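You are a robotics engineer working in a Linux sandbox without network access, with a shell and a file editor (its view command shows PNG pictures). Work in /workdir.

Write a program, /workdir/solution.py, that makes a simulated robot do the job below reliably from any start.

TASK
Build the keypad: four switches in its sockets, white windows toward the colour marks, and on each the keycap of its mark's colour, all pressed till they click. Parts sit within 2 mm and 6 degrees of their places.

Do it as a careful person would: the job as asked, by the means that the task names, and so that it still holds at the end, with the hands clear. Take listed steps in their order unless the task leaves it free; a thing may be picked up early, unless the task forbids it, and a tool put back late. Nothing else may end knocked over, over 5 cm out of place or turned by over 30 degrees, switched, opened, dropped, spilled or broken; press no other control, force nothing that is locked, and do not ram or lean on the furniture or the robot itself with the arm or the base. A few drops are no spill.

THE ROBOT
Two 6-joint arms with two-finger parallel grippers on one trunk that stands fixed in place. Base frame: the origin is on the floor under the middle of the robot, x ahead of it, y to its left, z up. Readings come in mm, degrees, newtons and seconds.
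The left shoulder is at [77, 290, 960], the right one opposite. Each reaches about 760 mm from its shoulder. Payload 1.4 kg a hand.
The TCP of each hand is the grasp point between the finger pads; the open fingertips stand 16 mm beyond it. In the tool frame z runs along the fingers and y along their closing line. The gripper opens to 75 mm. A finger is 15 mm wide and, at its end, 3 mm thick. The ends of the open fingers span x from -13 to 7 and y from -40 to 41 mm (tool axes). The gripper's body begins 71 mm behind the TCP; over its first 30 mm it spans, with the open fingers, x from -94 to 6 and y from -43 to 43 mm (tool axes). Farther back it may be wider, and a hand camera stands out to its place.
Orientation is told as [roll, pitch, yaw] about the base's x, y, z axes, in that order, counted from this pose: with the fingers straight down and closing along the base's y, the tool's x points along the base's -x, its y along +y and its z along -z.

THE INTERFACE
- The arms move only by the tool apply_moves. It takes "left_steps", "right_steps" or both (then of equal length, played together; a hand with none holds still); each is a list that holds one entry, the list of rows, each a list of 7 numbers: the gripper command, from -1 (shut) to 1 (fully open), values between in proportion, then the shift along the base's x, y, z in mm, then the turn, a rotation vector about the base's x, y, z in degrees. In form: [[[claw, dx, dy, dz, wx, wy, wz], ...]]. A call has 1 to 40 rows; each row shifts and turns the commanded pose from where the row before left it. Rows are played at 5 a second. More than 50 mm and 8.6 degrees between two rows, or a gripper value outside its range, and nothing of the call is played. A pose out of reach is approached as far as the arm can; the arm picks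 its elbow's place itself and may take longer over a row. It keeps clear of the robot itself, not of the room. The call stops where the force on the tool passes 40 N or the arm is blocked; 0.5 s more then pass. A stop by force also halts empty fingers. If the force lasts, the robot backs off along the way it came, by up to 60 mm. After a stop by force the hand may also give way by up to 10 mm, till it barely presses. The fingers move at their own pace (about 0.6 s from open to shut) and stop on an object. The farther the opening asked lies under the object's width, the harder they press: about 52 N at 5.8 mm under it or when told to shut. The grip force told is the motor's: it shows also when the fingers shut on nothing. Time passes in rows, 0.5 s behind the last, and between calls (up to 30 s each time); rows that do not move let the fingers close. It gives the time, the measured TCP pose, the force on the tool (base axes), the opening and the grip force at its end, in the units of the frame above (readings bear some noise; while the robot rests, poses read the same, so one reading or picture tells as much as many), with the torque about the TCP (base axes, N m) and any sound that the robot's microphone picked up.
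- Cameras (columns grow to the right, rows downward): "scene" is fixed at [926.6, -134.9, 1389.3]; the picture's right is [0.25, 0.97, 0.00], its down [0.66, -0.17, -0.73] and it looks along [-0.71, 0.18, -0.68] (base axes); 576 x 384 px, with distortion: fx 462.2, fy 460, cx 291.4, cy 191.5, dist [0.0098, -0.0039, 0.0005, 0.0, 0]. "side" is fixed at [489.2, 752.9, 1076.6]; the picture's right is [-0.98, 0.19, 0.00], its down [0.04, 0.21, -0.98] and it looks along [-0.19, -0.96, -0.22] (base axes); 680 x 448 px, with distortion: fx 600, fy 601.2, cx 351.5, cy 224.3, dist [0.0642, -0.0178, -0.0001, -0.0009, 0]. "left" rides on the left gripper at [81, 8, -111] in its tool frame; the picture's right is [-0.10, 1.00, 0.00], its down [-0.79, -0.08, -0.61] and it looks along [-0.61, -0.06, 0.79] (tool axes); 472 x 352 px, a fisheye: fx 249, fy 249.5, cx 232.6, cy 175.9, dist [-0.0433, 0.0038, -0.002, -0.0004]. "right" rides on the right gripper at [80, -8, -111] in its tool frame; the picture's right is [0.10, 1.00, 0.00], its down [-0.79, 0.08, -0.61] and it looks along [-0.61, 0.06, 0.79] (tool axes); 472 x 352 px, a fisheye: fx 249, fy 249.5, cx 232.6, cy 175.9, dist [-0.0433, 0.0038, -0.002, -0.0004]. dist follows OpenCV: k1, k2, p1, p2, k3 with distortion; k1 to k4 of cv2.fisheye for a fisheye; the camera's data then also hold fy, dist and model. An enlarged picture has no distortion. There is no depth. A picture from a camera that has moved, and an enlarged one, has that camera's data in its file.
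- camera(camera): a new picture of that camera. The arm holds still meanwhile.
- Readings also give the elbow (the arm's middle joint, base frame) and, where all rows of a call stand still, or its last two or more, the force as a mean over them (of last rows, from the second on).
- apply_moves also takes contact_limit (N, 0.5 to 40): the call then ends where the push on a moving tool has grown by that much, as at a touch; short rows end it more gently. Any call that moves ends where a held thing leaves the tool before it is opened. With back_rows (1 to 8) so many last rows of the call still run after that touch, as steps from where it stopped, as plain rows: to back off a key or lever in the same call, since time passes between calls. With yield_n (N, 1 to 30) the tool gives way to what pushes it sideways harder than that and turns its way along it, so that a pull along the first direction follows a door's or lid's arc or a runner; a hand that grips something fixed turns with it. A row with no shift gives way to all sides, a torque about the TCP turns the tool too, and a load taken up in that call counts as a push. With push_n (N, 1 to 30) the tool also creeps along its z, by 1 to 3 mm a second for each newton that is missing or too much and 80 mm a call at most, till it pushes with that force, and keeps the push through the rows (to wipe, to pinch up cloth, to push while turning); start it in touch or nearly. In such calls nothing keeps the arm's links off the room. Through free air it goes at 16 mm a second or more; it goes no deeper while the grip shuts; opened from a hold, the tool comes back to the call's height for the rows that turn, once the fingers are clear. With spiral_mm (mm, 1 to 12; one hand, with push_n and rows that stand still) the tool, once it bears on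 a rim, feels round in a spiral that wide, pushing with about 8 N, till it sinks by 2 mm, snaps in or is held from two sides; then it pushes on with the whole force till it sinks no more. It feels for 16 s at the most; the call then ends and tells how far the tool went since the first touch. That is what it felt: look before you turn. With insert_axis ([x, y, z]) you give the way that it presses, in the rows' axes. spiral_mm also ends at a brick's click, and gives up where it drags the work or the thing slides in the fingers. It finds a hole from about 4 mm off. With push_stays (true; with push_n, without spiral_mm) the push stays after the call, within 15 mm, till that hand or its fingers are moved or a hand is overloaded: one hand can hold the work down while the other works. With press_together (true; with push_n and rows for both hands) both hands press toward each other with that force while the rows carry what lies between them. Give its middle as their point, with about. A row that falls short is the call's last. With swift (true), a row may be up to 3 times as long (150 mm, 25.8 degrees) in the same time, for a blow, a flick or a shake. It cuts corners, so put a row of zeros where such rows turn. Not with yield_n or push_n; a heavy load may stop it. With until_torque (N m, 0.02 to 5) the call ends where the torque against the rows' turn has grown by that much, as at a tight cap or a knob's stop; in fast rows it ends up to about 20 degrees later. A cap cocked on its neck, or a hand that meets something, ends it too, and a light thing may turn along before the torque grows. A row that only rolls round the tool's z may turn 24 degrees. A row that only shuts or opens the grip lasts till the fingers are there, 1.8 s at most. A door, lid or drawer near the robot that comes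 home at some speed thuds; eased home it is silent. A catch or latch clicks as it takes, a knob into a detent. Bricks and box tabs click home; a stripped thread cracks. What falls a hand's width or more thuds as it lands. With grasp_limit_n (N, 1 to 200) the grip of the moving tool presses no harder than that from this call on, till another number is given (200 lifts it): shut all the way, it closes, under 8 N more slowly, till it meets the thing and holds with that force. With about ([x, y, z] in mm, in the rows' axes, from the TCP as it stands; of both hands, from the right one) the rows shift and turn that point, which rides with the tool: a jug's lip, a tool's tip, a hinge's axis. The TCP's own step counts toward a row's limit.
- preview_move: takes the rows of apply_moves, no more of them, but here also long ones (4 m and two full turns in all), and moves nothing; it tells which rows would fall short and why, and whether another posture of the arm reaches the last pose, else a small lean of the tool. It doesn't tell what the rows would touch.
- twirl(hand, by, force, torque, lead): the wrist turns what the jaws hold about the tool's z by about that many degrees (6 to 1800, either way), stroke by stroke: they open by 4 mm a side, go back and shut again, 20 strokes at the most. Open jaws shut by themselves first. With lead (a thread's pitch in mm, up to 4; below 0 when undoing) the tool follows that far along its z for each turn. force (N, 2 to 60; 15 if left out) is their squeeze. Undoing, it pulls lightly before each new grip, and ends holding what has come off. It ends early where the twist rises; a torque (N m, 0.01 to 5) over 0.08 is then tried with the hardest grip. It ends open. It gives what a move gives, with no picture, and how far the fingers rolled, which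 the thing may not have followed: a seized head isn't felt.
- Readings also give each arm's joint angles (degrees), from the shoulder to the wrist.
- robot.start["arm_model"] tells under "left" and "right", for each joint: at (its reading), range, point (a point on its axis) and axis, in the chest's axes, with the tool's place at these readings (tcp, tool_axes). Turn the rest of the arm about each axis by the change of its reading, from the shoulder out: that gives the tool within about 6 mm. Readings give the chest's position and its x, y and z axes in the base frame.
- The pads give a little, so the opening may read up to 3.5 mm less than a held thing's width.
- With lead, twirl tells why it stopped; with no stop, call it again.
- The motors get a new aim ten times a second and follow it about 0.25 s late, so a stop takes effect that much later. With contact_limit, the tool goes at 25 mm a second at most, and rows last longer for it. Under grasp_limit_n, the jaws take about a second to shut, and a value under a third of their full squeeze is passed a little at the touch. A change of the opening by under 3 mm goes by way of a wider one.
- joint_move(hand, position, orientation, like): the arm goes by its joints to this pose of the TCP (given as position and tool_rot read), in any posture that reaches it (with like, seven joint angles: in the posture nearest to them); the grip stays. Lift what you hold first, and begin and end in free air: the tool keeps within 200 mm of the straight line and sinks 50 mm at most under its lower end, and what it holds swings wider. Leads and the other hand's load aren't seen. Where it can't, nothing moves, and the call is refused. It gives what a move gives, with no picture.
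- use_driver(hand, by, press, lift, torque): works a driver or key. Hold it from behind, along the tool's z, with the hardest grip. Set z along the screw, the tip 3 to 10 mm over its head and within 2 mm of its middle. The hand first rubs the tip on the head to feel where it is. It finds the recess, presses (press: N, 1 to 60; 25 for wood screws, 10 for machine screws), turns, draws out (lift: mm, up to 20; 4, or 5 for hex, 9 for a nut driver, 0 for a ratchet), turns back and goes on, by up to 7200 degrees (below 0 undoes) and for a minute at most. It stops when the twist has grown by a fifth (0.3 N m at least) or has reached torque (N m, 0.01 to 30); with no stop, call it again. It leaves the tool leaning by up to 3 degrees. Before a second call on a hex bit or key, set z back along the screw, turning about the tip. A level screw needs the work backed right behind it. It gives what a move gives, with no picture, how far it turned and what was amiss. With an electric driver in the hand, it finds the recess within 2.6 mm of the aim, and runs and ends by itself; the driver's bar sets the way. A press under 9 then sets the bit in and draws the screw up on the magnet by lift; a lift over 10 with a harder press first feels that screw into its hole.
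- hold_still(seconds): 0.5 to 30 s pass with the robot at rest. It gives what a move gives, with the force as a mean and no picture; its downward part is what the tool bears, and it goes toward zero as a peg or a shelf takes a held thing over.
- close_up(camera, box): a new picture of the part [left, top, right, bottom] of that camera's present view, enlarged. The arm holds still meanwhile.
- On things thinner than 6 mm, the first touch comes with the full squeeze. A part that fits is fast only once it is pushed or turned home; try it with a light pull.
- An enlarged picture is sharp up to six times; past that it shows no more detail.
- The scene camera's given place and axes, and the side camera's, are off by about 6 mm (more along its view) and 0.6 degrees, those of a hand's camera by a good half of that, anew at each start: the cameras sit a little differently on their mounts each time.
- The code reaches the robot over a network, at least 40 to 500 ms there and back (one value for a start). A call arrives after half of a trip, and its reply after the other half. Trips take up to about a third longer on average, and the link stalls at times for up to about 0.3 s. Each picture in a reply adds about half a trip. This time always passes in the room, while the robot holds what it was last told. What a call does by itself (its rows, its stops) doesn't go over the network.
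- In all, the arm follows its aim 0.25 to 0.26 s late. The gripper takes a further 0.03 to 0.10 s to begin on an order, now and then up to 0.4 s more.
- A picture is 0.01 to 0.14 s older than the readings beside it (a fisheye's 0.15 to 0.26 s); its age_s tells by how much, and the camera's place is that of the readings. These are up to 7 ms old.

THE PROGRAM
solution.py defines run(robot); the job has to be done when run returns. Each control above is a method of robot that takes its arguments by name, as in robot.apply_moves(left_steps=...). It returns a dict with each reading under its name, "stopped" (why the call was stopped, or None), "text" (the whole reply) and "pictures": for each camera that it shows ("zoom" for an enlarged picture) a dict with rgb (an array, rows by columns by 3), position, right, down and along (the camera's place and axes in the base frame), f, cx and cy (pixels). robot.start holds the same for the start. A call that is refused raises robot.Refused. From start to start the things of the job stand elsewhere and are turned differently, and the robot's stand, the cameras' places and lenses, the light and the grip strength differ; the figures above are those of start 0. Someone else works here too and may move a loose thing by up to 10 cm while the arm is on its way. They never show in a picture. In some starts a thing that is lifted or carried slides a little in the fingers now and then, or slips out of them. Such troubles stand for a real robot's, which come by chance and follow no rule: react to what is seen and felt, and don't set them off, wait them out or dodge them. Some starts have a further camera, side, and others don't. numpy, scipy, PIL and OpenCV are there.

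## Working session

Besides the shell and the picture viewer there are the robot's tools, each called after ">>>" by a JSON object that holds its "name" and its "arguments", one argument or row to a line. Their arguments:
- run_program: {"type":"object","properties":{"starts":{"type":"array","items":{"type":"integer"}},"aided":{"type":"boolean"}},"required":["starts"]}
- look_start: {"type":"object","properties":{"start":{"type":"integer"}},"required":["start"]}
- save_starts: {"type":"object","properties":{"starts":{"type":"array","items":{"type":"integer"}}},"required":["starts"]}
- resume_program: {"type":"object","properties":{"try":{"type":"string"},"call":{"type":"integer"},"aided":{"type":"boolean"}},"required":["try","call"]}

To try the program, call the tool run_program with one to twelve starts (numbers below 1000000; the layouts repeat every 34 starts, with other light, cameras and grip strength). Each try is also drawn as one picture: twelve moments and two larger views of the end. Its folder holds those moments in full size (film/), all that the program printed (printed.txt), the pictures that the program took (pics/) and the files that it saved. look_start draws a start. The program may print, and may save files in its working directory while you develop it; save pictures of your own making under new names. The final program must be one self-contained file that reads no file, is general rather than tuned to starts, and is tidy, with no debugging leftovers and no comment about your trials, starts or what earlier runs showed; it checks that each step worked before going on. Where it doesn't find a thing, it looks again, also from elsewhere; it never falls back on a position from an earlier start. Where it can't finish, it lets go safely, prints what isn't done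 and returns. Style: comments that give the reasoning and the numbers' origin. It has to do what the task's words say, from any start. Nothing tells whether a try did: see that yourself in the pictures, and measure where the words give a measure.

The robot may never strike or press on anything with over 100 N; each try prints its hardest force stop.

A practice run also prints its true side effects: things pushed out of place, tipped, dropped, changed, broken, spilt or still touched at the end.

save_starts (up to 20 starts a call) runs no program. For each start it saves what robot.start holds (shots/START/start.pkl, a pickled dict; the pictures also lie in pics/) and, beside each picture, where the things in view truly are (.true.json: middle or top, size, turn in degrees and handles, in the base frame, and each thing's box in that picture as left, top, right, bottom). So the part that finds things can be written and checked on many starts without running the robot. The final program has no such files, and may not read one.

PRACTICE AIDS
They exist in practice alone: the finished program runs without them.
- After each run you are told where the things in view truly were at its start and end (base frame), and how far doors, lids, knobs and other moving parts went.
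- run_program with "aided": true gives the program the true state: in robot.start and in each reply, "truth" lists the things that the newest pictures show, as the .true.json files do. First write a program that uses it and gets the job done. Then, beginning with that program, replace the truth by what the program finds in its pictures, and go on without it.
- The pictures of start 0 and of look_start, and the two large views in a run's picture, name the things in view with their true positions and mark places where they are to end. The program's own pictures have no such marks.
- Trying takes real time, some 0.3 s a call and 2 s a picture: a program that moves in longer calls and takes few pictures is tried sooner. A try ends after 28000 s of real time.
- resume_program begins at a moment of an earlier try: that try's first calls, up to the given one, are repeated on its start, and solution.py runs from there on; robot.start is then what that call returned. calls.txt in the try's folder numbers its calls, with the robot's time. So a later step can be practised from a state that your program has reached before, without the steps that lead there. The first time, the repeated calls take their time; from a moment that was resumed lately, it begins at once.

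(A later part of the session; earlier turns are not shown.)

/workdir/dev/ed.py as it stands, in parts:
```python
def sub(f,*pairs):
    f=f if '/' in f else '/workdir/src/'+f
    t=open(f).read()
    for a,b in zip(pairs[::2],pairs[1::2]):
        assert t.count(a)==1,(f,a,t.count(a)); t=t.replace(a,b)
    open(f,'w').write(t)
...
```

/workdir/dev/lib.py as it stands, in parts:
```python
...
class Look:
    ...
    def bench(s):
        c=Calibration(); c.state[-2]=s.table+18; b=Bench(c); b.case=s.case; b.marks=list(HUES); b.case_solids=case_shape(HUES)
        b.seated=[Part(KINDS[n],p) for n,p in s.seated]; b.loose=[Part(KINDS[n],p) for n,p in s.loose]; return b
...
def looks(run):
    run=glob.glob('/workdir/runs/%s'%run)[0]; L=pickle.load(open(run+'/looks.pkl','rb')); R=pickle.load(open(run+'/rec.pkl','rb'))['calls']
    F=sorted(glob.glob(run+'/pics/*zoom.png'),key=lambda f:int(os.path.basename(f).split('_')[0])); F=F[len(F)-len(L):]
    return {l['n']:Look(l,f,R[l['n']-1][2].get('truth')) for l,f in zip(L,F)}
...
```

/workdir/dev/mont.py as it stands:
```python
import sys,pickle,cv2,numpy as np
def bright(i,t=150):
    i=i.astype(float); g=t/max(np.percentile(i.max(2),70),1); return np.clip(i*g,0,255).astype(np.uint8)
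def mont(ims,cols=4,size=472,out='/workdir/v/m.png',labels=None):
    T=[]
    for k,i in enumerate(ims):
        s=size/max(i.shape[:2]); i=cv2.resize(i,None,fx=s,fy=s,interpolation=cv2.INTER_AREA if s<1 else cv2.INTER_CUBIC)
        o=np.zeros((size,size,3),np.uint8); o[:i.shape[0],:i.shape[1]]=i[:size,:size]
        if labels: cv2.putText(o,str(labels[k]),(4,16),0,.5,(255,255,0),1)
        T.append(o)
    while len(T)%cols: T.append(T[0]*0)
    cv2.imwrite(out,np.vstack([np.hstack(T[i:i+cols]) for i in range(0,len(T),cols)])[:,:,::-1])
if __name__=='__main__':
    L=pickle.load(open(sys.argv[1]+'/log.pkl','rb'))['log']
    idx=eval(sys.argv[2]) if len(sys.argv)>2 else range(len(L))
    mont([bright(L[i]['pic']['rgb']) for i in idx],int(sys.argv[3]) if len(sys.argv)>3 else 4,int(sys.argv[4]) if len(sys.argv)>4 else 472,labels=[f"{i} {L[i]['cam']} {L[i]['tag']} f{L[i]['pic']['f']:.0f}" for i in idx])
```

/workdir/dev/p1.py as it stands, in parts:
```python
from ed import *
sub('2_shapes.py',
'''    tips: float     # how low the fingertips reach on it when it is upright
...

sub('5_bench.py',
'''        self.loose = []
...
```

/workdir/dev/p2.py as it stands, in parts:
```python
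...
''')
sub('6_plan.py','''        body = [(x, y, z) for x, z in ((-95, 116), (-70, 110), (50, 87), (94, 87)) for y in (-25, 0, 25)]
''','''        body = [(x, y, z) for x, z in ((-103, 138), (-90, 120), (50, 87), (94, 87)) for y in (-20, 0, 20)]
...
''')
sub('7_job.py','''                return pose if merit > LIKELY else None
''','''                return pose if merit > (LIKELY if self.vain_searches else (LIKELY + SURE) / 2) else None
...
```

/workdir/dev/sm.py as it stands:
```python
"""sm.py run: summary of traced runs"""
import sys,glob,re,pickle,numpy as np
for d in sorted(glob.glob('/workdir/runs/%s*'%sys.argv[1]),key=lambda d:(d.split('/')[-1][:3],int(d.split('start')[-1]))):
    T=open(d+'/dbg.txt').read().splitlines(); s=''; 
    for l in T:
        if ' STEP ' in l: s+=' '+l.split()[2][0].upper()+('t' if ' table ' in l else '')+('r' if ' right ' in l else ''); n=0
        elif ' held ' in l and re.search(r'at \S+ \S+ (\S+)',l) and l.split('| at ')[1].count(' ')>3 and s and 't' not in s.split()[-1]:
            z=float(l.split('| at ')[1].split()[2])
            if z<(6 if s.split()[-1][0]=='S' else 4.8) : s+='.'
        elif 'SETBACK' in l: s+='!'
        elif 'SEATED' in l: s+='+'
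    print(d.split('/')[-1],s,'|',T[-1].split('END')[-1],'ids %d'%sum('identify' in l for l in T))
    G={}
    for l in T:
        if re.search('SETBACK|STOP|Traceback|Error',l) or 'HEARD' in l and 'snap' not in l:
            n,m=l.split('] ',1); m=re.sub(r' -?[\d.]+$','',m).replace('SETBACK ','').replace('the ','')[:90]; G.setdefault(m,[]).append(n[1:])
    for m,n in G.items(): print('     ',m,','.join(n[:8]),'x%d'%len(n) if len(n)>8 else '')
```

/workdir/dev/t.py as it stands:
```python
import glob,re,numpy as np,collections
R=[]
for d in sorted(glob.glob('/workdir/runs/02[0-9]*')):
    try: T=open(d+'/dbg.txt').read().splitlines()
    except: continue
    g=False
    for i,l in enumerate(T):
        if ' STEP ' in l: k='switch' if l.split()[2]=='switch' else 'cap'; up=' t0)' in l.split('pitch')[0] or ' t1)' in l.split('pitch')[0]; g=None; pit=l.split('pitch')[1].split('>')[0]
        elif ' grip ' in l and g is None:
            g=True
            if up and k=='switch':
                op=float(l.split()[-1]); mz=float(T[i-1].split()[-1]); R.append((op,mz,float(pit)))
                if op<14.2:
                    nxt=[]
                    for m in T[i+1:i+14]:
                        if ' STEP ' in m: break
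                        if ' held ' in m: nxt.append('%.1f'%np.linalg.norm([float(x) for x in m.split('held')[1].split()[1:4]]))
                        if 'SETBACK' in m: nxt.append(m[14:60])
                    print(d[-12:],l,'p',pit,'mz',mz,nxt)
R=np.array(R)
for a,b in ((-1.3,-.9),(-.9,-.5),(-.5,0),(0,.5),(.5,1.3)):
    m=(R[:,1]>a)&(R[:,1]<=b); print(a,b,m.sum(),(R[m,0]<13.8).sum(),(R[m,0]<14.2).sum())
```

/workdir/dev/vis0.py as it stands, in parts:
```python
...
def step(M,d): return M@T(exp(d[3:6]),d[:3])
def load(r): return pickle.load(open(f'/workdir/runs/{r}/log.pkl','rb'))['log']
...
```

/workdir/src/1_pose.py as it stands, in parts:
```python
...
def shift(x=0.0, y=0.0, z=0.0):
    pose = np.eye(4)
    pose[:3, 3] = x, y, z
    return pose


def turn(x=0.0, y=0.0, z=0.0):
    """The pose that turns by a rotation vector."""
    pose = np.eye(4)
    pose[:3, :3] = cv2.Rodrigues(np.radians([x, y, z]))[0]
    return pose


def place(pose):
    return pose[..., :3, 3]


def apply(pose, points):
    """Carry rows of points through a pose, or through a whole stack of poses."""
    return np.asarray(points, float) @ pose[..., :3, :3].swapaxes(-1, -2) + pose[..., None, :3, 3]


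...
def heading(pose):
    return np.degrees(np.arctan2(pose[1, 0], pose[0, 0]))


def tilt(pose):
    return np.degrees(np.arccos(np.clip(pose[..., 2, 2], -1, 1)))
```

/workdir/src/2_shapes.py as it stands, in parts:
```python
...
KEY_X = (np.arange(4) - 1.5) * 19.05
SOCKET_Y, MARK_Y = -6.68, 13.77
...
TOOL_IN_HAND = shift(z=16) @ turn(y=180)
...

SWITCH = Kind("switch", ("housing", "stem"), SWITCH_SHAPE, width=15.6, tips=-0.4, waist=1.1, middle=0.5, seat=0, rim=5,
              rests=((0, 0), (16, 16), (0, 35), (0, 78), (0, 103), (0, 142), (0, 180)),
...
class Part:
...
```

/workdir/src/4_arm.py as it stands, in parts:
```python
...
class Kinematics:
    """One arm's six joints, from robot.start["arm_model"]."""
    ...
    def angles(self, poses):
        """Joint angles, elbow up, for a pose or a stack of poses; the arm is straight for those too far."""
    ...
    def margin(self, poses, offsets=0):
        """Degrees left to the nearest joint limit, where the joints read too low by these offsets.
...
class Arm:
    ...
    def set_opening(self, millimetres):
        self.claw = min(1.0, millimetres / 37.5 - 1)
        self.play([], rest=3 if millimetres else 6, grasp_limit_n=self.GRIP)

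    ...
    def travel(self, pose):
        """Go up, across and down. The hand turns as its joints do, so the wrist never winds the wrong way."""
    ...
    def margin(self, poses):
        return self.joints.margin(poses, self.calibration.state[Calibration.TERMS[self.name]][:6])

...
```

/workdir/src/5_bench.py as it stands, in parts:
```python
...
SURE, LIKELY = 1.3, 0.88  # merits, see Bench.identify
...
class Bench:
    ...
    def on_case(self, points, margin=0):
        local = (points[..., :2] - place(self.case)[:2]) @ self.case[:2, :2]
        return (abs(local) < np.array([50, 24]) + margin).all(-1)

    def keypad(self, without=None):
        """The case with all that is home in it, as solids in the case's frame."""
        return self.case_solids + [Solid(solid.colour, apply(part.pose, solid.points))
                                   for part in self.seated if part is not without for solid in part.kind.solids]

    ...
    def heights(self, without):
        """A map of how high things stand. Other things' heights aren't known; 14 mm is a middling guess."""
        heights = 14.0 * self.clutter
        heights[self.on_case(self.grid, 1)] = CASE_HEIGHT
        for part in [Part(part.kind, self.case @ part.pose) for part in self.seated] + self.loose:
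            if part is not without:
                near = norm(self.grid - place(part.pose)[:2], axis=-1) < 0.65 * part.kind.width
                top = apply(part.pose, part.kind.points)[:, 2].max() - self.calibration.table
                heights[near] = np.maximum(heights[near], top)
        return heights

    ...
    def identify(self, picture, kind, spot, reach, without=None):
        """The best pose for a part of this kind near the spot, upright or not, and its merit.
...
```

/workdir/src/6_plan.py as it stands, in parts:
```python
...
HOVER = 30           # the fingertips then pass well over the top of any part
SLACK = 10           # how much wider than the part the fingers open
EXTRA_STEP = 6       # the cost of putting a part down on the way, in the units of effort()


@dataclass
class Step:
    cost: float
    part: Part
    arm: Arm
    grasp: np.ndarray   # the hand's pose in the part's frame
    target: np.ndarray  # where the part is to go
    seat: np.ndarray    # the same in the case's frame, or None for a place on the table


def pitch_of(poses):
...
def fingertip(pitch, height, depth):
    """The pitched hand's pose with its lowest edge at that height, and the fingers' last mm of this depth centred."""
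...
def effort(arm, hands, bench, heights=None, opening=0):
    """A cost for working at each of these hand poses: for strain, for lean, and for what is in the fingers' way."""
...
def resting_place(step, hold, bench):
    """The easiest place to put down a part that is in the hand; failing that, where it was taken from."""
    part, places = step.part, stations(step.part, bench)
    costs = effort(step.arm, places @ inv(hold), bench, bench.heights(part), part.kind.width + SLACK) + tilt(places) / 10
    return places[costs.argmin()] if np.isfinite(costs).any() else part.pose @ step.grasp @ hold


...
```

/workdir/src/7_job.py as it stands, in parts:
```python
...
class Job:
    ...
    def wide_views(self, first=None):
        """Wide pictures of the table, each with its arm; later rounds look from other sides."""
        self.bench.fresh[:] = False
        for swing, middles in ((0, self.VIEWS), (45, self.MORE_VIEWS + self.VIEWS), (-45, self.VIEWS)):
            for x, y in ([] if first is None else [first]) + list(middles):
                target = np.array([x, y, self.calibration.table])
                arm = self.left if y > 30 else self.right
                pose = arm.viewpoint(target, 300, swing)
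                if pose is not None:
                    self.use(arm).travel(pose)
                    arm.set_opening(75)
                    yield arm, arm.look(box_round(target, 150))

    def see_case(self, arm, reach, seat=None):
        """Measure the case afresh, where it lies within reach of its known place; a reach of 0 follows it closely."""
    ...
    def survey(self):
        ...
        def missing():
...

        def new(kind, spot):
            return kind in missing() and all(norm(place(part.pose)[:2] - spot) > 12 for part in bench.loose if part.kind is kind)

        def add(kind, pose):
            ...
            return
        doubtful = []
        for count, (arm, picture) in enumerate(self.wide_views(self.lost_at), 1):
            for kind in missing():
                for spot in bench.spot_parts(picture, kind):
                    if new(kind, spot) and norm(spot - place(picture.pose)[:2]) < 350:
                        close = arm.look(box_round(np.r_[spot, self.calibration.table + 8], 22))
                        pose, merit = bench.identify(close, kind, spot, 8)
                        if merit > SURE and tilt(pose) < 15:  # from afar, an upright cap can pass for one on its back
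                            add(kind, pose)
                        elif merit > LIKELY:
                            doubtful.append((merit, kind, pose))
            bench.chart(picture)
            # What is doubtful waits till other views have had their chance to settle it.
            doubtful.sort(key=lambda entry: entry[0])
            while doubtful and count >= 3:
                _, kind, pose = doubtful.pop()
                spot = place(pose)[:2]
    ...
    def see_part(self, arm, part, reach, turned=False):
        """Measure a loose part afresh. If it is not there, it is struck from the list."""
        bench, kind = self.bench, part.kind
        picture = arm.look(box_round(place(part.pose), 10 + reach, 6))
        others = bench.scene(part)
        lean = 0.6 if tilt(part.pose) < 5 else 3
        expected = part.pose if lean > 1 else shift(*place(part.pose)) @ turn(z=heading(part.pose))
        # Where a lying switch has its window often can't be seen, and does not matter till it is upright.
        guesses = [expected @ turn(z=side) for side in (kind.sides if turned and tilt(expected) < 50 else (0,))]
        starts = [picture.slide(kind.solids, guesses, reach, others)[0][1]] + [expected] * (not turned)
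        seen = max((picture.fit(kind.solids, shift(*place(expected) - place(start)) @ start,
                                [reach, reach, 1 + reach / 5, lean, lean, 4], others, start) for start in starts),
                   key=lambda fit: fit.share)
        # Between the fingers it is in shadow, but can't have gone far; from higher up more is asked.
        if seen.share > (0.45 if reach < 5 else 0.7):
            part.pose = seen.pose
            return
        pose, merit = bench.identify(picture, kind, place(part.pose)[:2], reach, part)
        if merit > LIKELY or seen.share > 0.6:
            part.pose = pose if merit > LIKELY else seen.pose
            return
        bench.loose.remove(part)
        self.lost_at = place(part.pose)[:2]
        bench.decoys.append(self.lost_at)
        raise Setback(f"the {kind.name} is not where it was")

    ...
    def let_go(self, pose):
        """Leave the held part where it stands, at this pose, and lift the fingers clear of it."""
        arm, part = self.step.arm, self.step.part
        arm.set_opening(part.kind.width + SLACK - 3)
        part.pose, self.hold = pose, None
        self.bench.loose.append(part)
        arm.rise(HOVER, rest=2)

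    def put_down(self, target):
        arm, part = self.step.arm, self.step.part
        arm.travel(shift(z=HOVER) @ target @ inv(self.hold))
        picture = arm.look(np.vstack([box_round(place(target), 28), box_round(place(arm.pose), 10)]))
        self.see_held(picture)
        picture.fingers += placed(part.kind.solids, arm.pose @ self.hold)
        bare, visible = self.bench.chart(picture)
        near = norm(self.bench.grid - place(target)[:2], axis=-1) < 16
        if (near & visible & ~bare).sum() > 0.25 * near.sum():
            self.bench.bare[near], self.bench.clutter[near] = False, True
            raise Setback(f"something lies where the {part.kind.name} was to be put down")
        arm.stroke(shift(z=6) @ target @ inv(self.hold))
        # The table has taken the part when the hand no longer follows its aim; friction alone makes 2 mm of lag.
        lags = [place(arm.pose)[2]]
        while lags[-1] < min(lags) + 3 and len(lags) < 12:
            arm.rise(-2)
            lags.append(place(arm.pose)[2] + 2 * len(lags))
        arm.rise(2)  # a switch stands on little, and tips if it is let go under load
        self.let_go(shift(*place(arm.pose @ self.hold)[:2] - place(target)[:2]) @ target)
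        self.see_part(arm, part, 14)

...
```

```bash
cd /workdir/dev; sed -i "s/if ' held ' in m: nxt/if ']  held ' in m: nxt/; s/                    print(d\[-12:\]/                    0 and print(d[-12:]/" t.py; python3 t.py; grep -v identify ../runs/029_start200/dbg.txt | grep -B9 -A8 SETBACK | cut -c1-150
```

```text
-1.3 -0.9 27 3 8
-0.9 -0.5 47 2 6
-0.5 0 75 0 1
0 0.5 61 0 0
0.5 1.3 44 1 1
[231]  seat switch clicked 0.98 -0.5 -0.0 0.9 -0.6 0.2 -0.2 left p10
[231] SEATED switch Fmax 6
[231] STEP switch (593 -11 754.2 h55 t1) right pitch 35>35 key3 (447 127 762.5 h17 t0) cost 6.0 t353
[237]  part 0.97 -3.5 4.0 -2.6 0.3 0.5 0.3 | miss -2.9 3.8 -32.5
[239]  part 0.87 -0.7 0.4 -0.5 -0.2 0.2 0.1 | miss -0.3 -1.3 -16.0
[241]  part 0.84 1.6 -1.8 0.1 0.2 -0.1 -0.2 | miss 1.3 -1.6 0.8
[244]  part 0.85 -0.5 0.2 0.3 0.0 0.0 0.1 | miss 0.8 -1.8 0.3
[247]  part 0.85 0.8 -0.7 -0.2 -0.0 -0.1 -0.0 | miss 1.5 -1.2 0.7
[250]  part 0.84 -0.3 -0.1 0.2 -0.0 0.0 -0.1 | miss -0.4 -0.5 -1.5
[251] SETBACK the fingers do not get round the switch 0.84
[251] STEP switch (590 -8 751.4 h55 t1) right pitch 34>35 key3 (447 127 762.5 h17 t0) cost 7.0 t430
[255]  part 0.97 -0.3 0.1 0.0 0.0 -0.0 0.1 | miss -0.3 -0.1 -32.3
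[257]  part 0.89 0.1 0.1 0.1 -0.2 0.1 0.0 | miss 0.3 0.3 -13.6
[259]  part 0.84 -0.0 0.3 -0.3 0.2 -0.1 0.0 | miss -0.2 0.3 -0.4
[261]  grip 14.4
[263]  held 0.75 0.4 -0.0 0.1 0.1 -0.5 0.1 | at  F-2
[266] case right 0.85 -1.3 -0.3 -0.4 -0.4 -0.2 0.1
[266]  held 0.87 -0.0 0.0 -0.0 -0.0 0.3 -0.0 | at -0.4 -0.7 23.6 0.4 0.5 -0.5 F-2
```

```bash
cd /workdir/dev; python3 - <<'E'
from ed import *
sub('2_shapes.py',"tips=-0.4","tips=-0.7")
sub('5_bench.py',
"""    def keypad(self, without=None):
""","""    def parts(self, without=None):
        \"\"\"All known parts, seated or loose, with poses in the base frame.\"\"\"
        return ([Part(part.kind, self.case @ part.pose) for part in self.seated]
                + [part for part in self.loose if part is not without])

    def taken(self, kind, spot, without=None):
        \"\"\"Whether a part of this kind is known there already. A seated one must never pass for a loose one.\"\"\"
        return any(part.kind is kind and norm(place(part.pose)[:2] - spot) < 12 for part in self.parts(without))

    def keypad(self, without=None):
""",
"""        for part in [Part(part.kind, self.case @ part.pose) for part in self.seated] + self.loose:
            if part is not without:
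                near = norm(self.grid - place(part.pose)[:2], axis=-1) < 0.65 * part.kind.width
                top = apply(part.pose, part.kind.points)[:, 2].max() - self.calibration.table
                heights[near] = np.maximum(heights[near], top)
""","""        for part in self.parts(without):
            near = norm(self.grid - place(part.pose)[:2], axis=-1) < 0.65 * part.kind.width
            top = apply(part.pose, part.kind.points)[:, 2].max() - self.calibration.table
            heights[near] = np.maximum(heights[near], top)
""")
sub('6_plan.py',
"""    seat: np.ndarray    # the same in the case's frame, or None for a place on the table
""","""    seat: np.ndarray    # the same in the case's frame, or None for a place on the table
    tries: int = 0      # at putting the part down
""",
"""    return places[costs.argmin()] if np.isfinite(costs).any() else part.pose @ step.grasp @ hold
""","""    return places[costs.argmin()] if np.isfinite(costs).any() and step.tries < TRIES else part.pose @ step.grasp @ hold
""",
"""EXTRA_STEP = 6       # the cost of putting a part down on the way, in the units of effort()
""","""EXTRA_STEP = 6       # the cost of putting a part down on the way, in the units of effort()
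TRIES = 4            # places tried for a held part before it goes back to where it was taken from
""")
sub('7_job.py',
"""            return kind in missing() and all(norm(place(part.pose)[:2] - spot) > 12 for part in bench.loose if part.kind is kind)
""","""            return kind in missing() and not bench.taken(kind, spot)
""",
"""                        if merit > SURE and tilt(pose) < 15:  # from afar, an upright cap can pass for one on its back
""","""                        # From afar, an upright cap can pass for one on its back, and a mark for a cap.
                        if merit > SURE and tilt(pose) < 15 and not bench.on_case(place(pose)):
""",
"""                arm.set_opening(75)
                pose, merit = self.bench.identify(""","""                arm.set_opening(75)
                if self.bench.on_case(place(pose)):
                    self.see_case(arm, 25)
                pose, merit = self.bench.identify(""",
"""        if seen.share > (0.45 if reach < 5 else 0.7):
            part.pose = seen.pose
            return
        pose, merit = bench.identify(picture, kind, place(part.pose)[:2], reach, part)
        if merit > LIKELY or seen.share > 0.6:
            part.pose = pose if merit > LIKELY else seen.pose
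            return
""","""        pose = seen.pose
        if seen.share <= (0.45 if reach < 5 else 0.7):
            other, merit = bench.identify(picture, kind, place(part.pose)[:2], reach, part)
            pose = other if merit > LIKELY else seen.pose if seen.share > 0.6 else None
        if pose is not None and not bench.taken(kind, place(pose)[:2], part):
            part.pose = pose
            return
""",
"""        arm, part = self.step.arm, self.step.part
        arm.travel(shift(z=HOVER) @ target @ inv(self.hold))
""","""        arm, part = self.step.arm, self.step.part
        self.step.tries += 1
        arm.travel(shift(z=HOVER) @ target @ inv(self.hold))
""",
"        if (near & visible & ~bare).sum() > 0.25 * near.sum():","        if (near & visible & ~bare).sum() > 0.25 * near.sum() and self.step.tries <= TRIES:")
E
python3 build.py rec.py trace.py
```

```text
1674 lines
```

>>> {"name": "run_program", "arguments": {
  "starts": [201,208,209,210,211,212,213,214],
  "aided": false
}}

```text
start 201: the program ran to its end; ended at 746 s after 457 calls; force stops 0; side effects: none; picture: runs/030_start201/film.png
truly, at the start (base frame, mm): keypad case middle [408.0, -11.0, 759.0], turned -41.0 degrees; key switch middle [394.0, 119.0, 759.0], turned 25.0 degrees; key switch middle [308.0, 105.0, 759.0], turned 140.0 degrees; key switch middle [320.0, 171.0, 759.0], turned -59.0 degrees; key switch middle [491.0, 90.0, 759.0], turned 111.0 degrees; green keycap middle [333.0, 29.0, 755.0], turned 52.0 degrees; red keycap middle [471.0, -92.0, 755.0], turned 173.0 degrees; blue keycap middle [568.0, -12.0, 755.0], turned -66.0 degrees; yellow keycap middle [446.0, 135.0, 755.0], turned 103.0 degrees; switch holder middle [465.0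, 34.0, 754.0], turned -45.0 degrees; red circuit board middle [449.0, 279.0, 753.0], turned -45.0 degrees; antistatic brush middle [510.0, 194.0, 758.0], turned -37.0 degrees; parts tray middle [613.0, 111.0, 758.0], turned -45.0 degrees; heat key middle [651.0, 179.0, 770.0], slid to -0.0 (shut 0.0, open 2.0); screen warmer middle [645.0, 292.0, 761.0], turned -45.0 degrees; test key middle [503.0, 469.0, 768.0], slid to -0.0 (shut 0.0, open 2.0)
truly, at the end (base frame, mm): keypad case middle [408.0, -9.0, 759.0], turned -41.0 degrees; key switch middle [406.0, 3.0, 769.0], turned -41.0 degrees; key switch middle [435.0, -22.0, 769.0], turned -41.0 degrees; key switch middle [391.0, 15.0, 769.0], turned -41.0 degrees; key switch middle [420.0, -10.0, 769.0], turned -41.0 degrees; green keycap middle [391.0, 15.0, 779.0], turned 141.0 degrees; red keycap middle [406.0, 3.0, 779.0], turned -41.0 degrees; blue keycap middle [420.0, -10.0, 779.0], turned -42.0 degrees; yellow keycap middle [435.0, -22.0, 779.0], turned 138.0 degrees; red circuit board middle [449.0, 279.0, 753.0], turned -45.0 degrees; tweezer leg middle [205.0, 542.0, 755.0], turned to -0.0 degrees (shut 0.0, open 4.0); pair of tweezers middle [198.0, 554.0, 755.0], turned -89.0 degrees; test key middle [503.0, 469.0, 768.0], slid to -0.0 (shut 0.0, open 2.0); antistatic brush middle [510.0, 194.0, 758.0], turned -37.0 degrees; battery tester middle [503.0, 503.0, 759.0], turned -45.0 degrees; inner frame middle [238.0, 601.0, 757.0], turned -78.0 degrees
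truly, parts that move: heat key slides from 0 (shut) to 2 (open) mm: -0 at the start, -0 to -0 on the way, -0 at the end; test key slides from 0 (shut) to 2 (open) mm: -0 at the start, -0 to -0 on the way, -0 at the end; top pedestal drawer slides from 0 (shut) to 455 (open) mm: 0 at the start, 0 to 0 on the way, 0 at the end; tweezer leg turns from 0 (shut) to 4 (open) degrees: -0 at the start, -0 to -0 on the way, -0 at the end
Setback: the blue keycap is not where it was
All four switches and keycaps are home.

start 208: the program ran to its end; ended at 1120 s after 627 calls; force stops 0; side effects: none; picture: runs/030_start208/film.png
truly, at the start (base frame, mm): keypad case middle [488.0, 37.0, 759.0], turned -111.0 degrees; key switch middle [409.0, 120.0, 759.0], turned -91.0 degrees; key switch middle [579.0, 186.0, 759.0], turned 110.0 degrees; key switch middle [563.0, 1.0, 759.0], turned 10.0 degrees; key switch middle [605.0, 154.0, 759.0], turned 152.0 degrees; green keycap middle [536.0, 205.0, 755.0], turned -35.0 degrees; red keycap middle [438.0, 209.0, 755.0], turned 146.0 degrees; blue keycap middle [650.0, 104.0, 755.0], turned -24.0 degrees; yellow keycap middle [419.0, 271.0, 755.0], turned 76.0 degrees; red circuit board middle [520.0, 350.0, 753.0], turned -45.0 degrees; pair of tweezers middle [269.0, 625.0, 755.0], turned -89.0 degrees; tweezer leg middle [275.0, 613.0, 755.0], turned to -0.0 degrees (shut 0.0, open 4.0); switch holder middle [536.0, 105.0, 754.0], turned -45.0 degrees; inner frame middle [308.0, 672.0, 757.0], turned -78.0 degrees; antistatic brush middle [581.0, 265.0, 758.0], turned -37.0 degrees; swivel cap middle [268.0, 692.0, 758.0], turned to -0.0 degrees (shut 0.0, open 360.0)
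truly, at the end (base frame, mm): keypad case middle [490.0, 37.0, 759.0], turned -112.0 degrees; key switch middle [486.0, 8.0, 769.0], turned -112.0 degrees; key switch middle [493.0, 25.0, 769.0], turned -112.0 degrees; key switch middle [507.0, 61.0, 769.0], turned -111.0 degrees; key switch middle [500.0, 43.0, 769.0], turned -111.0 degrees; green keycap middle [507.0, 61.0, 779.0], turned -21.0 degrees; red keycap middle [500.0, 43.0, 779.0], turned 159.0 degrees; blue keycap middle [493.0, 25.0, 779.0], turned -114.0 degrees; yellow keycap middle [486.0, 8.0, 779.0], turned -23.0 degrees; red circuit board middle [520.0, 350.0, 753.0], turned -45.0 degrees; pair of tweezers middle [269.0, 625.0, 755.0], turned -89.0 degrees; tweezer leg middle [275.0, 613.0, 755.0], turned to -0.0 degrees (shut 0.0, open 4.0); antistatic brush middle [581.0, 265.0, 758.0], turned -37.0 degrees; switch holder middle [536.0, 105.0, 754.0], turned -45.0 degrees; inner frame middle [308.0, 672.0, 757.0], turned -78.0 degrees; test key middle [573.0, 540.0, 768.0], slid to -0.0 (shut 0.0, open 2.0)
truly, parts that move: tweezer leg turns from 0 (shut) to 4 (open) degrees: -0 at the start, -0 to -0 on the way, -0 at the end; swivel cap turns from 0 (shut) to 360 (open) degrees: -0 at the start, -0 to -0 on the way, -0 at the end; heat key slides from 0 (shut) to 2 (open) mm: -0 at the start, -0 to -0 on the way, -0 at the end; top pedestal drawer slides from 0 (shut) to 455 (open) mm: 0 at the start, 0 to 0 on the way, 0 at the end; test key slides from 0 (shut) to 2 (open) mm: -0 at the start, -0 to -0 on the way, -0 at the end
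Setback: the yellow keycap is not where it was
All four switches and keycaps are home.

start 209: the program ran to its end; ended at 963 s after 520 calls; force stops 0; side effects: none; picture: runs/030_start209/film.png
truly, at the start (base frame, mm): keypad case middle [444.0, 7.0, 759.0], turned -104.0 degrees; key switch middle [483.0, 222.0, 759.0], turned 37.0 degrees; key switch middle [565.0, -19.0, 758.0], turned 100.0 degrees; key switch middle [372.0, 155.0, 759.0], turned -155.0 degrees; key switch middle [527.0, -87.0, 759.0], turned -153.0 degrees; green keycap middle [506.0, 82.0, 755.0], turned 157.0 degrees; red keycap middle [472.0, 137.0, 755.0], turned -168.0 degrees; blue keycap middle [397.0, 183.0, 755.0], turned 129.0 degrees; yellow keycap middle [601.0, 90.0, 755.0], turned 86.0 degrees; red circuit board middle [520.0, 280.0, 753.0], turned -45.0 degrees; antistatic brush middle [581.0, 194.0, 758.0], turned -37.0 degrees; switch holder middle [582.0, 16.0, 754.0], turned -61.0 degrees; parts tray middle [684.0, 111.0, 758.0], turned -45.0 degrees; pair of tweezers middle [269.0, 554.0, 755.0], turned -89.0 degrees; tweezer leg middle [275.0, 542.0, 755.0], turned to -0.0 degrees (shut 0.0, open 4.0)
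truly, at the end (base frame, mm): keypad case middle [408.0, 67.0, 759.0], turned -101.0 degrees; key switch middle [410.0, 37.0, 769.0], turned -101.0 degrees; key switch middle [417.0, 75.0, 769.0], turned -101.0 degrees; key switch middle [420.0, 94.0, 769.0], turned -101.0 degrees; key switch middle [413.0, 56.0, 769.0], turned -101.0 degrees; green keycap middle [420.0, 94.0, 779.0], turned -11.0 degrees; red keycap middle [417.0, 75.0, 779.0], turned 169.0 degrees; blue keycap middle [413.0, 56.0, 779.0], turned -12.0 degrees; yellow keycap middle [410.0, 37.0, 779.0], turned -11.0 degrees; pair of tweezers middle [269.0, 554.0, 755.0], turned -89.0 degrees; tweezer leg middle [275.0, 542.0, 755.0], turned to -0.0 degrees (shut 0.0, open 4.0); red circuit board middle [520.0, 280.0, 753.0], turned -45.0 degrees; inner frame middle [308.0, 601.0, 757.0], turned -78.0 degrees; swivel cap middle [269.0, 621.0, 758.0], turned to -0.0 degrees (shut 0.0, open 360.0); test key middle [573.0, 469.0, 768.0], slid to -0.0 (shut 0.0, open 2.0); antistatic brush middle [581.0, 194.0, 758.0], turned -37.0 degrees
truly, parts that move: tweezer leg turns from 0 (shut) to 4 (open) degrees: -0 at the start, -0 to -0 on the way, -0 at the end; heat key slides from 0 (shut) to 2 (open) mm: -0 at the start, -0 to -0 on the way, -0 at the end; test key slides from 0 (shut) to 2 (open) mm: -0 at the start, -0 to -0 on the way, -0 at the end; top pedestal drawer slides from 0 (shut) to 455 (open) mm: 0 at the start, 0 to 0 on the way, 0 at the end; swivel cap turns from 0 (shut) to 360 (open) degrees: -0 at the start, -0 to -0 on the way, -0 at the end
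Setback: the case is not where it was
All four switches and keycaps are home.

start 210: the program ran to its end; ended at 493 s after 254 calls; force stops 0; side effects: none; picture: runs/030_start210/film.png
truly, at the start (base frame, mm): keypad case middle [508.0, -58.0, 759.0], turned -127.0 degrees; key switch middle [487.0, 199.0, 759.0], turned -45.0 degrees; key switch middle [393.0, 48.0, 759.0], turned 133.0 degrees; key switch middle [430.0, -12.0, 759.0], turned -82.0 degrees; key switch middle [467.0, 13.0, 759.0], turned 49.0 degrees; green keycap middle [340.0, 111.0, 755.0], turned -119.0 degrees; red keycap middle [438.0, 59.0, 755.0], turned 91.0 degrees; blue keycap middle [516.0, 115.0, 755.0], turned 3.0 degrees; yellow keycap middle [384.0, 132.0, 755.0], turned 101.0 degrees; switch holder middle [501.0, 69.0, 754.0], turned -45.0 degrees; red circuit board middle [484.0, 315.0, 753.0], turned -45.0 degrees; antistatic brush middle [546.0, 229.0, 758.0], turned -37.0 degrees; parts tray middle [648.0, 146.0, 758.0], turned -45.0 degrees; heat key middle [687.0, 214.0, 770.0], slid to -0.0 (shut 0.0, open 2.0)
truly, at the end (base frame, mm): keypad case middle [508.0, -58.0, 759.0], turned -127.0 degrees; key switch middle [487.0, 199.0, 759.0], turned -45.0 degrees; key switch middle [497.0, -85.0, 769.0], turned -127.0 degrees; key switch middle [508.0, -70.0, 769.0], turned -127.0 degrees; key switch middle [467.0, 13.0, 759.0], turned 49.0 degrees; green keycap middle [340.0, 111.0, 755.0], turned -119.0 degrees; red keycap middle [438.0, 59.0, 755.0], turned 91.0 degrees; blue keycap middle [516.0, 115.0, 755.0], turned 3.0 degrees; yellow keycap middle [384.0, 132.0, 755.0], turned 101.0 degrees; red circuit board middle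 [484.0, 315.0, 753.0], turned -45.0 degrees; tweezer leg middle [240.0, 578.0, 755.0], turned to -0.0 degrees (shut 0.0, open 4.0); pair of tweezers middle [234.0, 589.0, 755.0], turned -89.0 degrees; antistatic brush middle [546.0, 229.0, 758.0], turned -37.0 degrees; test key middle [538.0, 504.0, 768.0], slid to -0.0 (shut 0.0, open 2.0); inner frame middle [273.0, 636.0, 757.0], turned -78.0 degrees; battery tester middle [539.0, 539.0, 759.0], turned -45.0 degrees
truly, parts that move: heat key slides from 0 (shut) to 2 (open) mm: -0 at the start, -0 to -0 on the way, -0 at the end; test key slides from 0 (shut) to 2 (open) mm: -0 at the start, -0 to -0 on the way, -0 at the end; tweezer leg turns from 0 (shut) to 4 (open) degrees: -0 at the start, -0 to -0 on the way, -0 at the end; top pedestal drawer slides from 0 (shut) to 455 (open) mm: 0 at the start, 0 to 0 on the way, 0 at the end
Setback: no part that is wanted lies within reach
Setback: no part that is wanted lies within reach
Setback: no part that is wanted lies within reach
Setback: no part that is wanted lies within reach
Not seated: switch, switch, yellow keycap, blue keycap, red keycap, green keycap

start 211: the program ran to its end; ended at 710 s after 412 calls; force stops 0; side effects: none; picture: runs/030_start211/film.png
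truly, at the start (base frame, mm): keypad case middle [342.0, 40.0, 759.0], turned 41.0 degrees; key switch middle [492.0, 132.0, 759.0], turned 164.0 degrees; key switch middle [534.0, 71.0, 759.0], turned 61.0 degrees; key switch middle [496.0, 58.0, 759.0], turned -121.0 degrees; key switch middle [435.0, 151.0, 759.0], turned -144.0 degrees; green keycap middle [470.0, -103.0, 755.0], turned -100.0 degrees; red keycap middle [463.0, -23.0, 755.0], turned -26.0 degrees; blue keycap middle [411.0, -10.0, 755.0], turned -24.0 degrees; yellow keycap middle [456.0, 99.0, 755.0], turned -52.0 degrees; red circuit board middle [449.0, 279.0, 753.0], turned -45.0 degrees; antistatic brush middle [510.0, 194.0, 758.0], turned -37.0 degrees; switch holder middle [465.0, 34.0, 754.0], turned -45.0 degrees; parts tray middle [613.0, 111.0, 758.0], turned -45.0 degrees; heat key middle [651.0, 179.0, 770.0], slid to -0.0 (shut 0.0, open 2.0); test key middle [503.0, 469.0, 768.0], slid to -0.0 (shut 0.0, open 2.0); screen warmer middle [645.0, 292.0, 761.0], turned -45.0 degrees
truly, at the end (base frame, mm): keypad case middle [343.0, 40.0, 759.0], turned 41.0 degrees; key switch middle [360.0, 64.0, 769.0], turned 41.0 degrees; key switch middle [317.0, 27.0, 769.0], turned 40.0 degrees; key switch middle [346.0, 52.0, 769.0], turned 41.0 degrees; key switch middle [331.0, 39.0, 769.0], turned 41.0 degrees; green keycap middle [317.0, 27.0, 779.0], turned 130.0 degrees; red keycap middle [331.0, 39.0, 779.0], turned -139.0 degrees; blue keycap middle [346.0, 52.0, 779.0], turned -141.0 degrees; yellow keycap middle [360.0, 64.0, 779.0], turned 131.0 degrees; red circuit board middle [449.0, 279.0, 753.0], turned -45.0 degrees; tweezer leg middle [205.0, 542.0, 755.0], turned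 to -0.0 degrees (shut 0.0, open 4.0); test key middle [503.0, 469.0, 768.0], slid to -0.0 (shut 0.0, open 2.0); pair of tweezers middle [198.0, 554.0, 755.0], turned -89.0 degrees; antistatic brush middle [510.0, 194.0, 758.0], turned -37.0 degrees; battery tester middle [503.0, 503.0, 759.0], turned -45.0 degrees; inner frame middle [238.0, 601.0, 757.0], turned -78.0 degrees
truly, parts that move: heat key slides from 0 (shut) to 2 (open) mm: -0 at the start, -0 to -0 on the way, -0 at the end; test key slides from 0 (shut) to 2 (open) mm: -0 at the start, -0 to -0 on the way, -0 at the end; top pedestal drawer slides from 0 (shut) to 455 (open) mm: 0 at the start, 0 to 0 on the way, 0 at the end; tweezer leg turns from 0 (shut) to 4 (open) degrees: -0 at the start, -0 to -0 on the way, -0 at the end
All four switches and keycaps are home.

start 212: the program ran to its end; ended at 1277 s after 692 calls; force stops 0; side effects: none; picture: runs/030_start212/film.png
truly, at the start (base frame, mm): keypad case middle [466.0, -99.0, 759.0], turned -121.0 degrees; key switch middle [329.0, 166.0, 759.0], turned -99.0 degrees; key switch middle [222.0, 142.0, 759.0], turned 88.0 degrees; key switch middle [546.0, 82.0, 759.0], turned 5.0 degrees; key switch middle [566.0, 47.0, 759.0], turned 164.0 degrees; green keycap middle [360.0, 54.0, 755.0], turned 171.0 degrees; red keycap middle [402.0, -57.0, 755.0], turned -19.0 degrees; blue keycap middle [445.0, -28.0, 755.0], turned 41.0 degrees; yellow keycap middle [357.0, -4.0, 755.0], turned -87.0 degrees; switch holder middle [465.0, 34.0, 754.0], turned -45.0 degrees; red circuit board middle [449.0, 279.0, 753.0], turned -45.0 degrees; antistatic brush middle [510.0, 194.0, 758.0], turned -37.0 degrees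; parts tray middle [613.0, 111.0, 758.0], turned -45.0 degrees; heat key middle [651.0, 179.0, 770.0], slid to -0.0 (shut 0.0, open 2.0); screen warmer middle [645.0, 292.0, 761.0], turned -45.0 degrees; test key middle [503.0, 469.0, 768.0], slid to -0.0 (shut 0.0, open 2.0)
truly, at the end (base frame, mm): keypad case middle [466.0, -99.0, 759.0], turned -121.0 degrees; key switch middle [457.0, -127.0, 769.0], turned -121.0 degrees; key switch middle [487.0, -78.0, 769.0], turned -121.0 degrees; key switch middle [467.0, -110.0, 769.0], turned -121.0 degrees; key switch middle [477.0, -94.0, 769.0], turned -122.0 degrees; green keycap middle [487.0, -78.0, 779.0], turned 148.0 degrees; red keycap middle [477.0, -94.0, 779.0], turned -31.0 degrees; blue keycap middle [467.0, -110.0, 779.0], turned 59.0 degrees; yellow keycap middle [457.0, -127.0, 779.0], turned -123.0 degrees; red circuit board middle [449.0, 279.0, 753.0], turned -45.0 degrees; tweezer leg middle [205.0, 542.0, 755.0], turned to -0.0 degrees (shut 0.0, open 4.0); pair of tweezers middle [198.0, 554.0, 755.0], turned -89.0 degrees; test key middle [503.0, 469.0, 768.0], slid to -0.0 (shut 0.0, open 2.0); antistatic brush middle [510.0, 194.0, 758.0], turned -37.0 degrees; battery tester middle [503.0, 503.0, 759.0], turned -45.0 degrees; inner frame middle [238.0, 601.0, 757.0], turned -78.0 degrees
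truly, parts that move: heat key slides from 0 (shut) to 2 (open) mm: -0 at the start, -0 to -0 on the way, -0 at the end; test key slides from 0 (shut) to 2 (open) mm: -0 at the start, -0 to -0 on the way, -0 at the end; top pedestal drawer slides from 0 (shut) to 455 (open) mm: 0 at the start, 0 to 0 on the way, 0 at the end; tweezer leg turns from 0 (shut) to 4 (open) degrees: -0 at the start, -0 to -0 on the way, -0 at the end
All four switches and keycaps are home.

start 213: the program ran to its end; ended at 1059 s after 586 calls; force stops 0; side effects: none; picture: runs/030_start213/film.png
truly, at the start (base frame, mm): keypad case middle [516.0, 49.0, 759.0], turned -80.0 degrees; key switch middle [342.0, -21.0, 759.0], turned -36.0 degrees; key switch middle [394.0, -129.0, 759.0], turned 85.0 degrees; key switch middle [392.0, -72.0, 759.0], turned -38.0 degrees; key switch middle [395.0, -21.0, 759.0], turned -58.0 degrees; green keycap middle [349.0, -63.0, 755.0], turned 3.0 degrees; red keycap middle [347.0, 104.0, 755.0], turned 94.0 degrees; blue keycap middle [538.0, -72.0, 755.0], turned -117.0 degrees; yellow keycap middle [359.0, 61.0, 755.0], turned 27.0 degrees; switch holder middle [453.0, -55.0, 754.0], turned -90.0 degrees; parts tray middle [612.0, -105.0, 758.0], turned -90.0 degrees; red circuit board middle [615.0, 130.0, 753.0], turned -90.0 degrees; antistatic brush middle [598.0, 26.0, 758.0], turned -82.0 degrees; heat key middle [687.0, -84.0, 770.0], slid to -0.0 (shut 0.0, open 2.0)
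truly, at the end (base frame, mm): keypad case middle [516.0, 48.0, 759.0], turned -80.0 degrees; key switch middle [528.0, 21.0, 769.0], turned -80.0 degrees; key switch middle [525.0, 40.0, 769.0], turned -80.0 degrees; key switch middle [522.0, 59.0, 769.0], turned -81.0 degrees; key switch middle [518.0, 78.0, 769.0], turned -81.0 degrees; green keycap middle [518.0, 78.0, 779.0], turned 9.0 degrees; red keycap middle [522.0, 59.0, 779.0], turned 99.0 degrees; blue keycap middle [525.0, 40.0, 779.0], turned -171.0 degrees; yellow keycap middle [528.0, 21.0, 779.0], turned 10.0 degrees; switch holder middle [453.0, -55.0, 754.0], turned -90.0 degrees; pair of tweezers middle [632.0, 501.0, 755.0], turned -134.0 degrees; tweezer leg middle [628.0, 488.0, 755.0], turned to -0.0 degrees (shut 0.0, open 4.0); red circuit board middle [615.0, 130.0, 753.0], turned -90.0 degrees; parts tray middle [612.0, -105.0, 758.0], turned -90.0 degrees
truly, parts that move: heat key slides from 0 (shut) to 2 (open) mm: -0 at the start, -0 to -0 on the way, -0 at the end; tweezer leg turns from 0 (shut) to 4 (open) degrees: -0 at the start, -0 to -0 on the way, -0 at the end; top pedestal drawer slides from 0 (shut) to 455 (open) mm: 0 at the start, 0 to 0 on the way, 0 at the end
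Setback: the switch is not where it was
Setback: the switch has shifted in the fingers too far to be seated
Setback: something lies where the switch was to be put down
All four switches and keycaps are home.

start 214: the program ran to its end; ended at 826 s after 445 calls; force stops 0; side effects: none; picture: runs/030_start214/film.png
truly, at the start (base frame, mm): keypad case middle [347.0, 41.0, 759.0], turned -139.0 degrees; key switch middle [289.0, 260.0, 759.0], turned 149.0 degrees; key switch middle [489.0, 83.0, 759.0], turned -120.0 degrees; key switch middle [428.0, 167.0, 759.0], turned 51.0 degrees; key switch middle [486.0, -22.0, 759.0], turned -126.0 degrees; green keycap middle [245.0, 93.0, 755.0], turned 53.0 degrees; red keycap middle [413.0, -5.0, 755.0], turned -151.0 degrees; blue keycap middle [549.0, 77.0, 755.0], turned -50.0 degrees; yellow keycap middle [448.0, 106.0, 755.0], turned 132.0 degrees; switch holder middle [430.0, 69.0, 754.0], turned -45.0 degrees; antistatic brush middle [475.0, 229.0, 758.0], turned -37.0 degrees; red circuit board middle [414.0, 315.0, 753.0], turned -45.0 degrees; parts tray middle [578.0, 146.0, 758.0], turned -45.0 degrees; heat key middle [616.0, 214.0, 770.0], slid to -0.0 (shut 0.0, open 2.0); screen warmer middle [610.0, 327.0, 761.0], turned -45.0 degrees
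truly, at the end (base frame, mm): keypad case middle [347.0, 40.0, 759.0], turned -139.0 degrees; key switch middle [373.0, 54.0, 769.0], turned -139.0 degrees; key switch middle [345.0, 29.0, 769.0], turned -139.0 degrees; key switch middle [330.0, 16.0, 769.0], turned -139.0 degrees; key switch middle [359.0, 41.0, 769.0], turned -139.0 degrees; green keycap middle [373.0, 54.0, 779.0], turned -139.0 degrees; red keycap middle [359.0, 41.0, 779.0], turned 41.0 degrees; blue keycap middle [345.0, 29.0, 779.0], turned 131.0 degrees; yellow keycap middle [330.0, 16.0, 779.0], turned -139.0 degrees; red circuit board middle [414.0, 315.0, 753.0], turned -45.0 degrees; antistatic brush middle [475.0, 229.0, 758.0], turned -37.0 degrees; test key middle [467.0, 504.0, 768.0], slid to -0.0 (shut 0.0, open 2.0); battery tester middle [468.0, 539.0, 759.0], turned -45.0 degrees; tweezer leg middle [169.0, 578.0, 755.0], turned to -0.0 degrees (shut 0.0, open 4.0); pair of tweezers middle [163.0, 589.0, 755.0], turned -89.0 degrees; switch holder middle [430.0, 69.0, 754.0], turned -45.0 degrees
truly, parts that move: heat key slides from 0 (shut) to 2 (open) mm: -0 at the start, -0 to -0 on the way, -0 at the end; test key slides from 0 (shut) to 2 (open) mm: -0 at the start, -0 to -0 on the way, -0 at the end; top pedestal drawer slides from 0 (shut) to 455 (open) mm: 0 at the start, 0 to 0 on the way, 0 at the end; tweezer leg turns from 0 (shut) to 4 (open) degrees: -0 at the start, -0 to -0 on the way, -0 at the end
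Setback: the green keycap is not where it was
Setback: the fingers do not get round the green keycap
All four switches and keycaps are home.
```

```bash
cd /workdir/dev; python3 sm.py 030; grep "STEP\|SETB\|case left\|case right" ../runs/030_start210/dbg.txt | cut -c1-150 | head -30; cat > t.py <<'E'
from lib import *
for s in (210,40,6):
    for d in glob.glob('/workdir/runs/0[23]*_start%d'%s)[-1:]:
        S=pickle.load(open(d+'/rec.pkl','rb'))['start']; print(d,S['chest position'],S['arm_model']['right']['point'][0],S['arm_model']['right']['range'])
E
python3 t.py; python3 ps.py | sed -n '7p'
```

```text
030_start201  Sr.+ S.+ S.+ St Sr.+ Rr.+ Y.+ G.+ Br! B.+ |  [] cpu 58 real 706 ids 12
      blue keycap is not where it was 340 
030_start208  Sr.+ St Sr.+ St Sr.+ St Sr.+ Rr.+ Yt! Yt Yr.+ Gt Gr..+ Bt Br..+ |  [] cpu 86 real 1007 ids 23
      yellow keycap is not where it was 355 
030_start209 ! S...+ S..+ Sr..+ St St S.+ R..+ G.+ B.+ Y.+ |  [] cpu 102 real 897 ids 25
      case is not where it was 12 
030_start210  Sr.+ Sr.+!!!! |  ['switch', 'switch', 'yellow keycap', 'blue keycap', 'red keycap', 'green keycap'] cpu 180 real 633 ids 85
      no part that is wanted lies within reach 149,185,218,252 
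030_start211  S.+ S.+ S.+ S.+ Y.+ B.+ R.+ G.+ |  [] cpu 90 real 756 ids 23
030_start212  Sr..+ St Sr.+ St Sr.+ Str Sr.+ Br...+ Rr.+ Yr.+ Gr.+ |  [] cpu 308 real 1403 ids 97
030_start213  S.+ S.....+ S! Str S! S.+ Str! St S..+ R.+ Y.+ G.+ B.+ |  [] cpu 114 real 994 ids 30
      switch is not where it was 151 
      switch has shifted in fingers too far to be seated 227 
      something lies where switch was to be put down 293 
030_start214  S.+ S.+ Sr.+ S.+ R.+ B.+ Y.+ Gr! G! G.+ |  [] cpu 91 real 814 ids 22
      green keycap is not where it was 327 
      fingers do not get round green keycap 352 
[21] case right 0.97 3.0 3.6 -8.9 -0.7 4.9 -2.0
[26] case right 0.99 10.3 3.2 -0.2 0.1 -0.0 0.1
[30] case right 0.90 -0.9 0.3 -0.8 0.3 0.2 -0.2
[34] case right 0.99 -0.0 0.5 1.3 -0.5 -0.3 0.3
[41] case left 0.96 -18.6 2.5 -0.4 3.1 -1.6 -1.6
[45] case left 0.94 0.3 1.0 1.7 0.0 -0.1 0.1
[49] case left 0.95 0.9 0.8 -1.6 0.2 0.0 0.1
[81] STEP switch (403 48 759.0 h-47 t0) right pitch 25>25 key0 (508 -88 770.5 h53 t0) cost 18.8 t67
[98] case right 0.91 -0.5 -0.8 0.0 -0.1 0.4 -0.3
[111] case right 0.86 -0.6 1.6 0.9 0.3 -0.1 0.2
[116] STEP switch (440 -14 755.8 h98 t1) right pitch 20>20 key1 (519 -71 769.8 h53 t0) cost 25.8 t224
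[131] case right 0.87 0.6 -1.8 0.6 -0.5 -0.1 -0.1
[144] case right 0.86 -0.3 2.2 1.3 0.1 -0.1 0.3
[149] SETBACK no part that is wanted lies within reach 0.98
[185] SETBACK no part that is wanted lies within reach 0.43
[218] SETBACK no part that is wanted lies within reach 0.83
[252] SETBACK no part that is wanted lies within reach 0.51
/workdir/runs/030_start210 [0.1, 0.0, 959.8] [60.0, -300.0, -40.9] [[-148.0, 173.0], [-88.0, 118.0], [0.0, 0.0], [2.0, 175.0], [-88.0, 88.0], [2.0, 178.0], [-118.0, 118.0]]
/workdir/runs/024_start40 [-0.0, -0.1, 959.9] [60.0, -300.0, -40.9] [[-148.0, 173.0], [-88.0, 118.0], [0.0, 0.0], [2.0, 175.0], [-88.0, 88.0], [2.0, 178.0], [-118.0, 118.0]]
6 r10/13 r15/14 t r20/15 t r25/16 r20/15 r25/16 r25/32 t r15/14
```

```bash
cd /workdir/dev; cat > t.py <<'E'
from lib import *
d='/workdir/runs/030_start210'; R=pickle.load(open(d+'/rec.pkl','rb')); S=R['start']; L=looks('030_start210'); l=L[149] if 149 in L else L[max(n for n in L if n<149)]
print(l.n,place(l.case),heading(l.case),l.table)
for n in (98,131):
    l=L[n]; r=R['calls'][n-2][2]; K=Kinematics(S,l.arm); print(n,r[l.arm+'_joint angles'],K.angles(l.pose), r[l.arm+'_position'], place(l.pose@TOOL_IN_HAND))
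for name in ('left','right'):
    K=Kinematics(S,name)
    for x in KEY_X[[0,3]]:
        for side in (0,180):
            o=[]
            for p in range(-25,46,10):
                H=l.case@shift(x,SOCKET_Y,0)@turn(z=side)@fingertip(p,-.7,1.8)
                o.append('%d:%.0f'%(p,min(K.margin(H),K.margin(shift(z=30)@H))))
            print(name,'%.0f'%x,side,' '.join(o),K.angles(l.case@shift(x,SOCKET_Y,0)@turn(z=side)@fingertip(15,-.7,1.8)).round())
E
python3 t.py
```

```text
144 [520.38 -61.98 769.52] 52.86100047679195 752.1852308249972
98 [23.6, 47.2, 0.0, 78.4, 36.8, 78.0, -27.0] [ 24.31  44.78  81.28  31.96  80.28 -27.58] [496.9, -92.8, 804.3] [506.31 -89.82 812.92]
131 [25.4, 54.4, 0.0, 64.6, 46.1, 80.2, -24.8] [ 26.11  51.9   68.03  40.83  82.51 -25.5 ] [508.5, -76.2, 803.8] [518.37 -72.3  811.42]
left -29 0 -25:0 -15:0 -5:0 5:0 15:0 25:-1 35:-4 45:-8 [ 41.  83.  14.  85. 105.  94.]
left -29 180 -25:-1 -15:0 -5:0 5:0 15:0 25:0 35:0 45:-1 [ 41.  83.  14.  82.  75. -86.]
left 29 0 -25:0 -15:0 -5:0 5:0 15:0 25:0 35:-0 45:-3 [ 36.  83.  14.  83. 105.  88.]
left 29 180 -25:0 -15:0 -5:0 5:0 15:0 25:-0 35:-3 45:-6 [ 35.  83.  14.  84.  75. -92.]
right -29 0 -25:-17 -15:-10 -5:-2 5:4 15:16 25:29 35:42 45:54 [ 25.  55.  67.  44.  83. -27.]
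right -29 180 -25:-30 -15:-30 -5:-31 5:-33 15:-35 25:-38 35:-42 45:-45 [ 26.  68.  43.  83.  97. 153.]
right 29 0 -25:-17 -15:-9 -5:-2 5:0 15:0 25:13 35:26 45:39 [ 28.  75.  28.  63.  84. -24.]
right 29 180 -25:-34 -15:-34 -5:-34 5:-36 15:-38 25:-41 35:-43 45:-47 [ 28.  83.  14.  97.  96. 156.]
```

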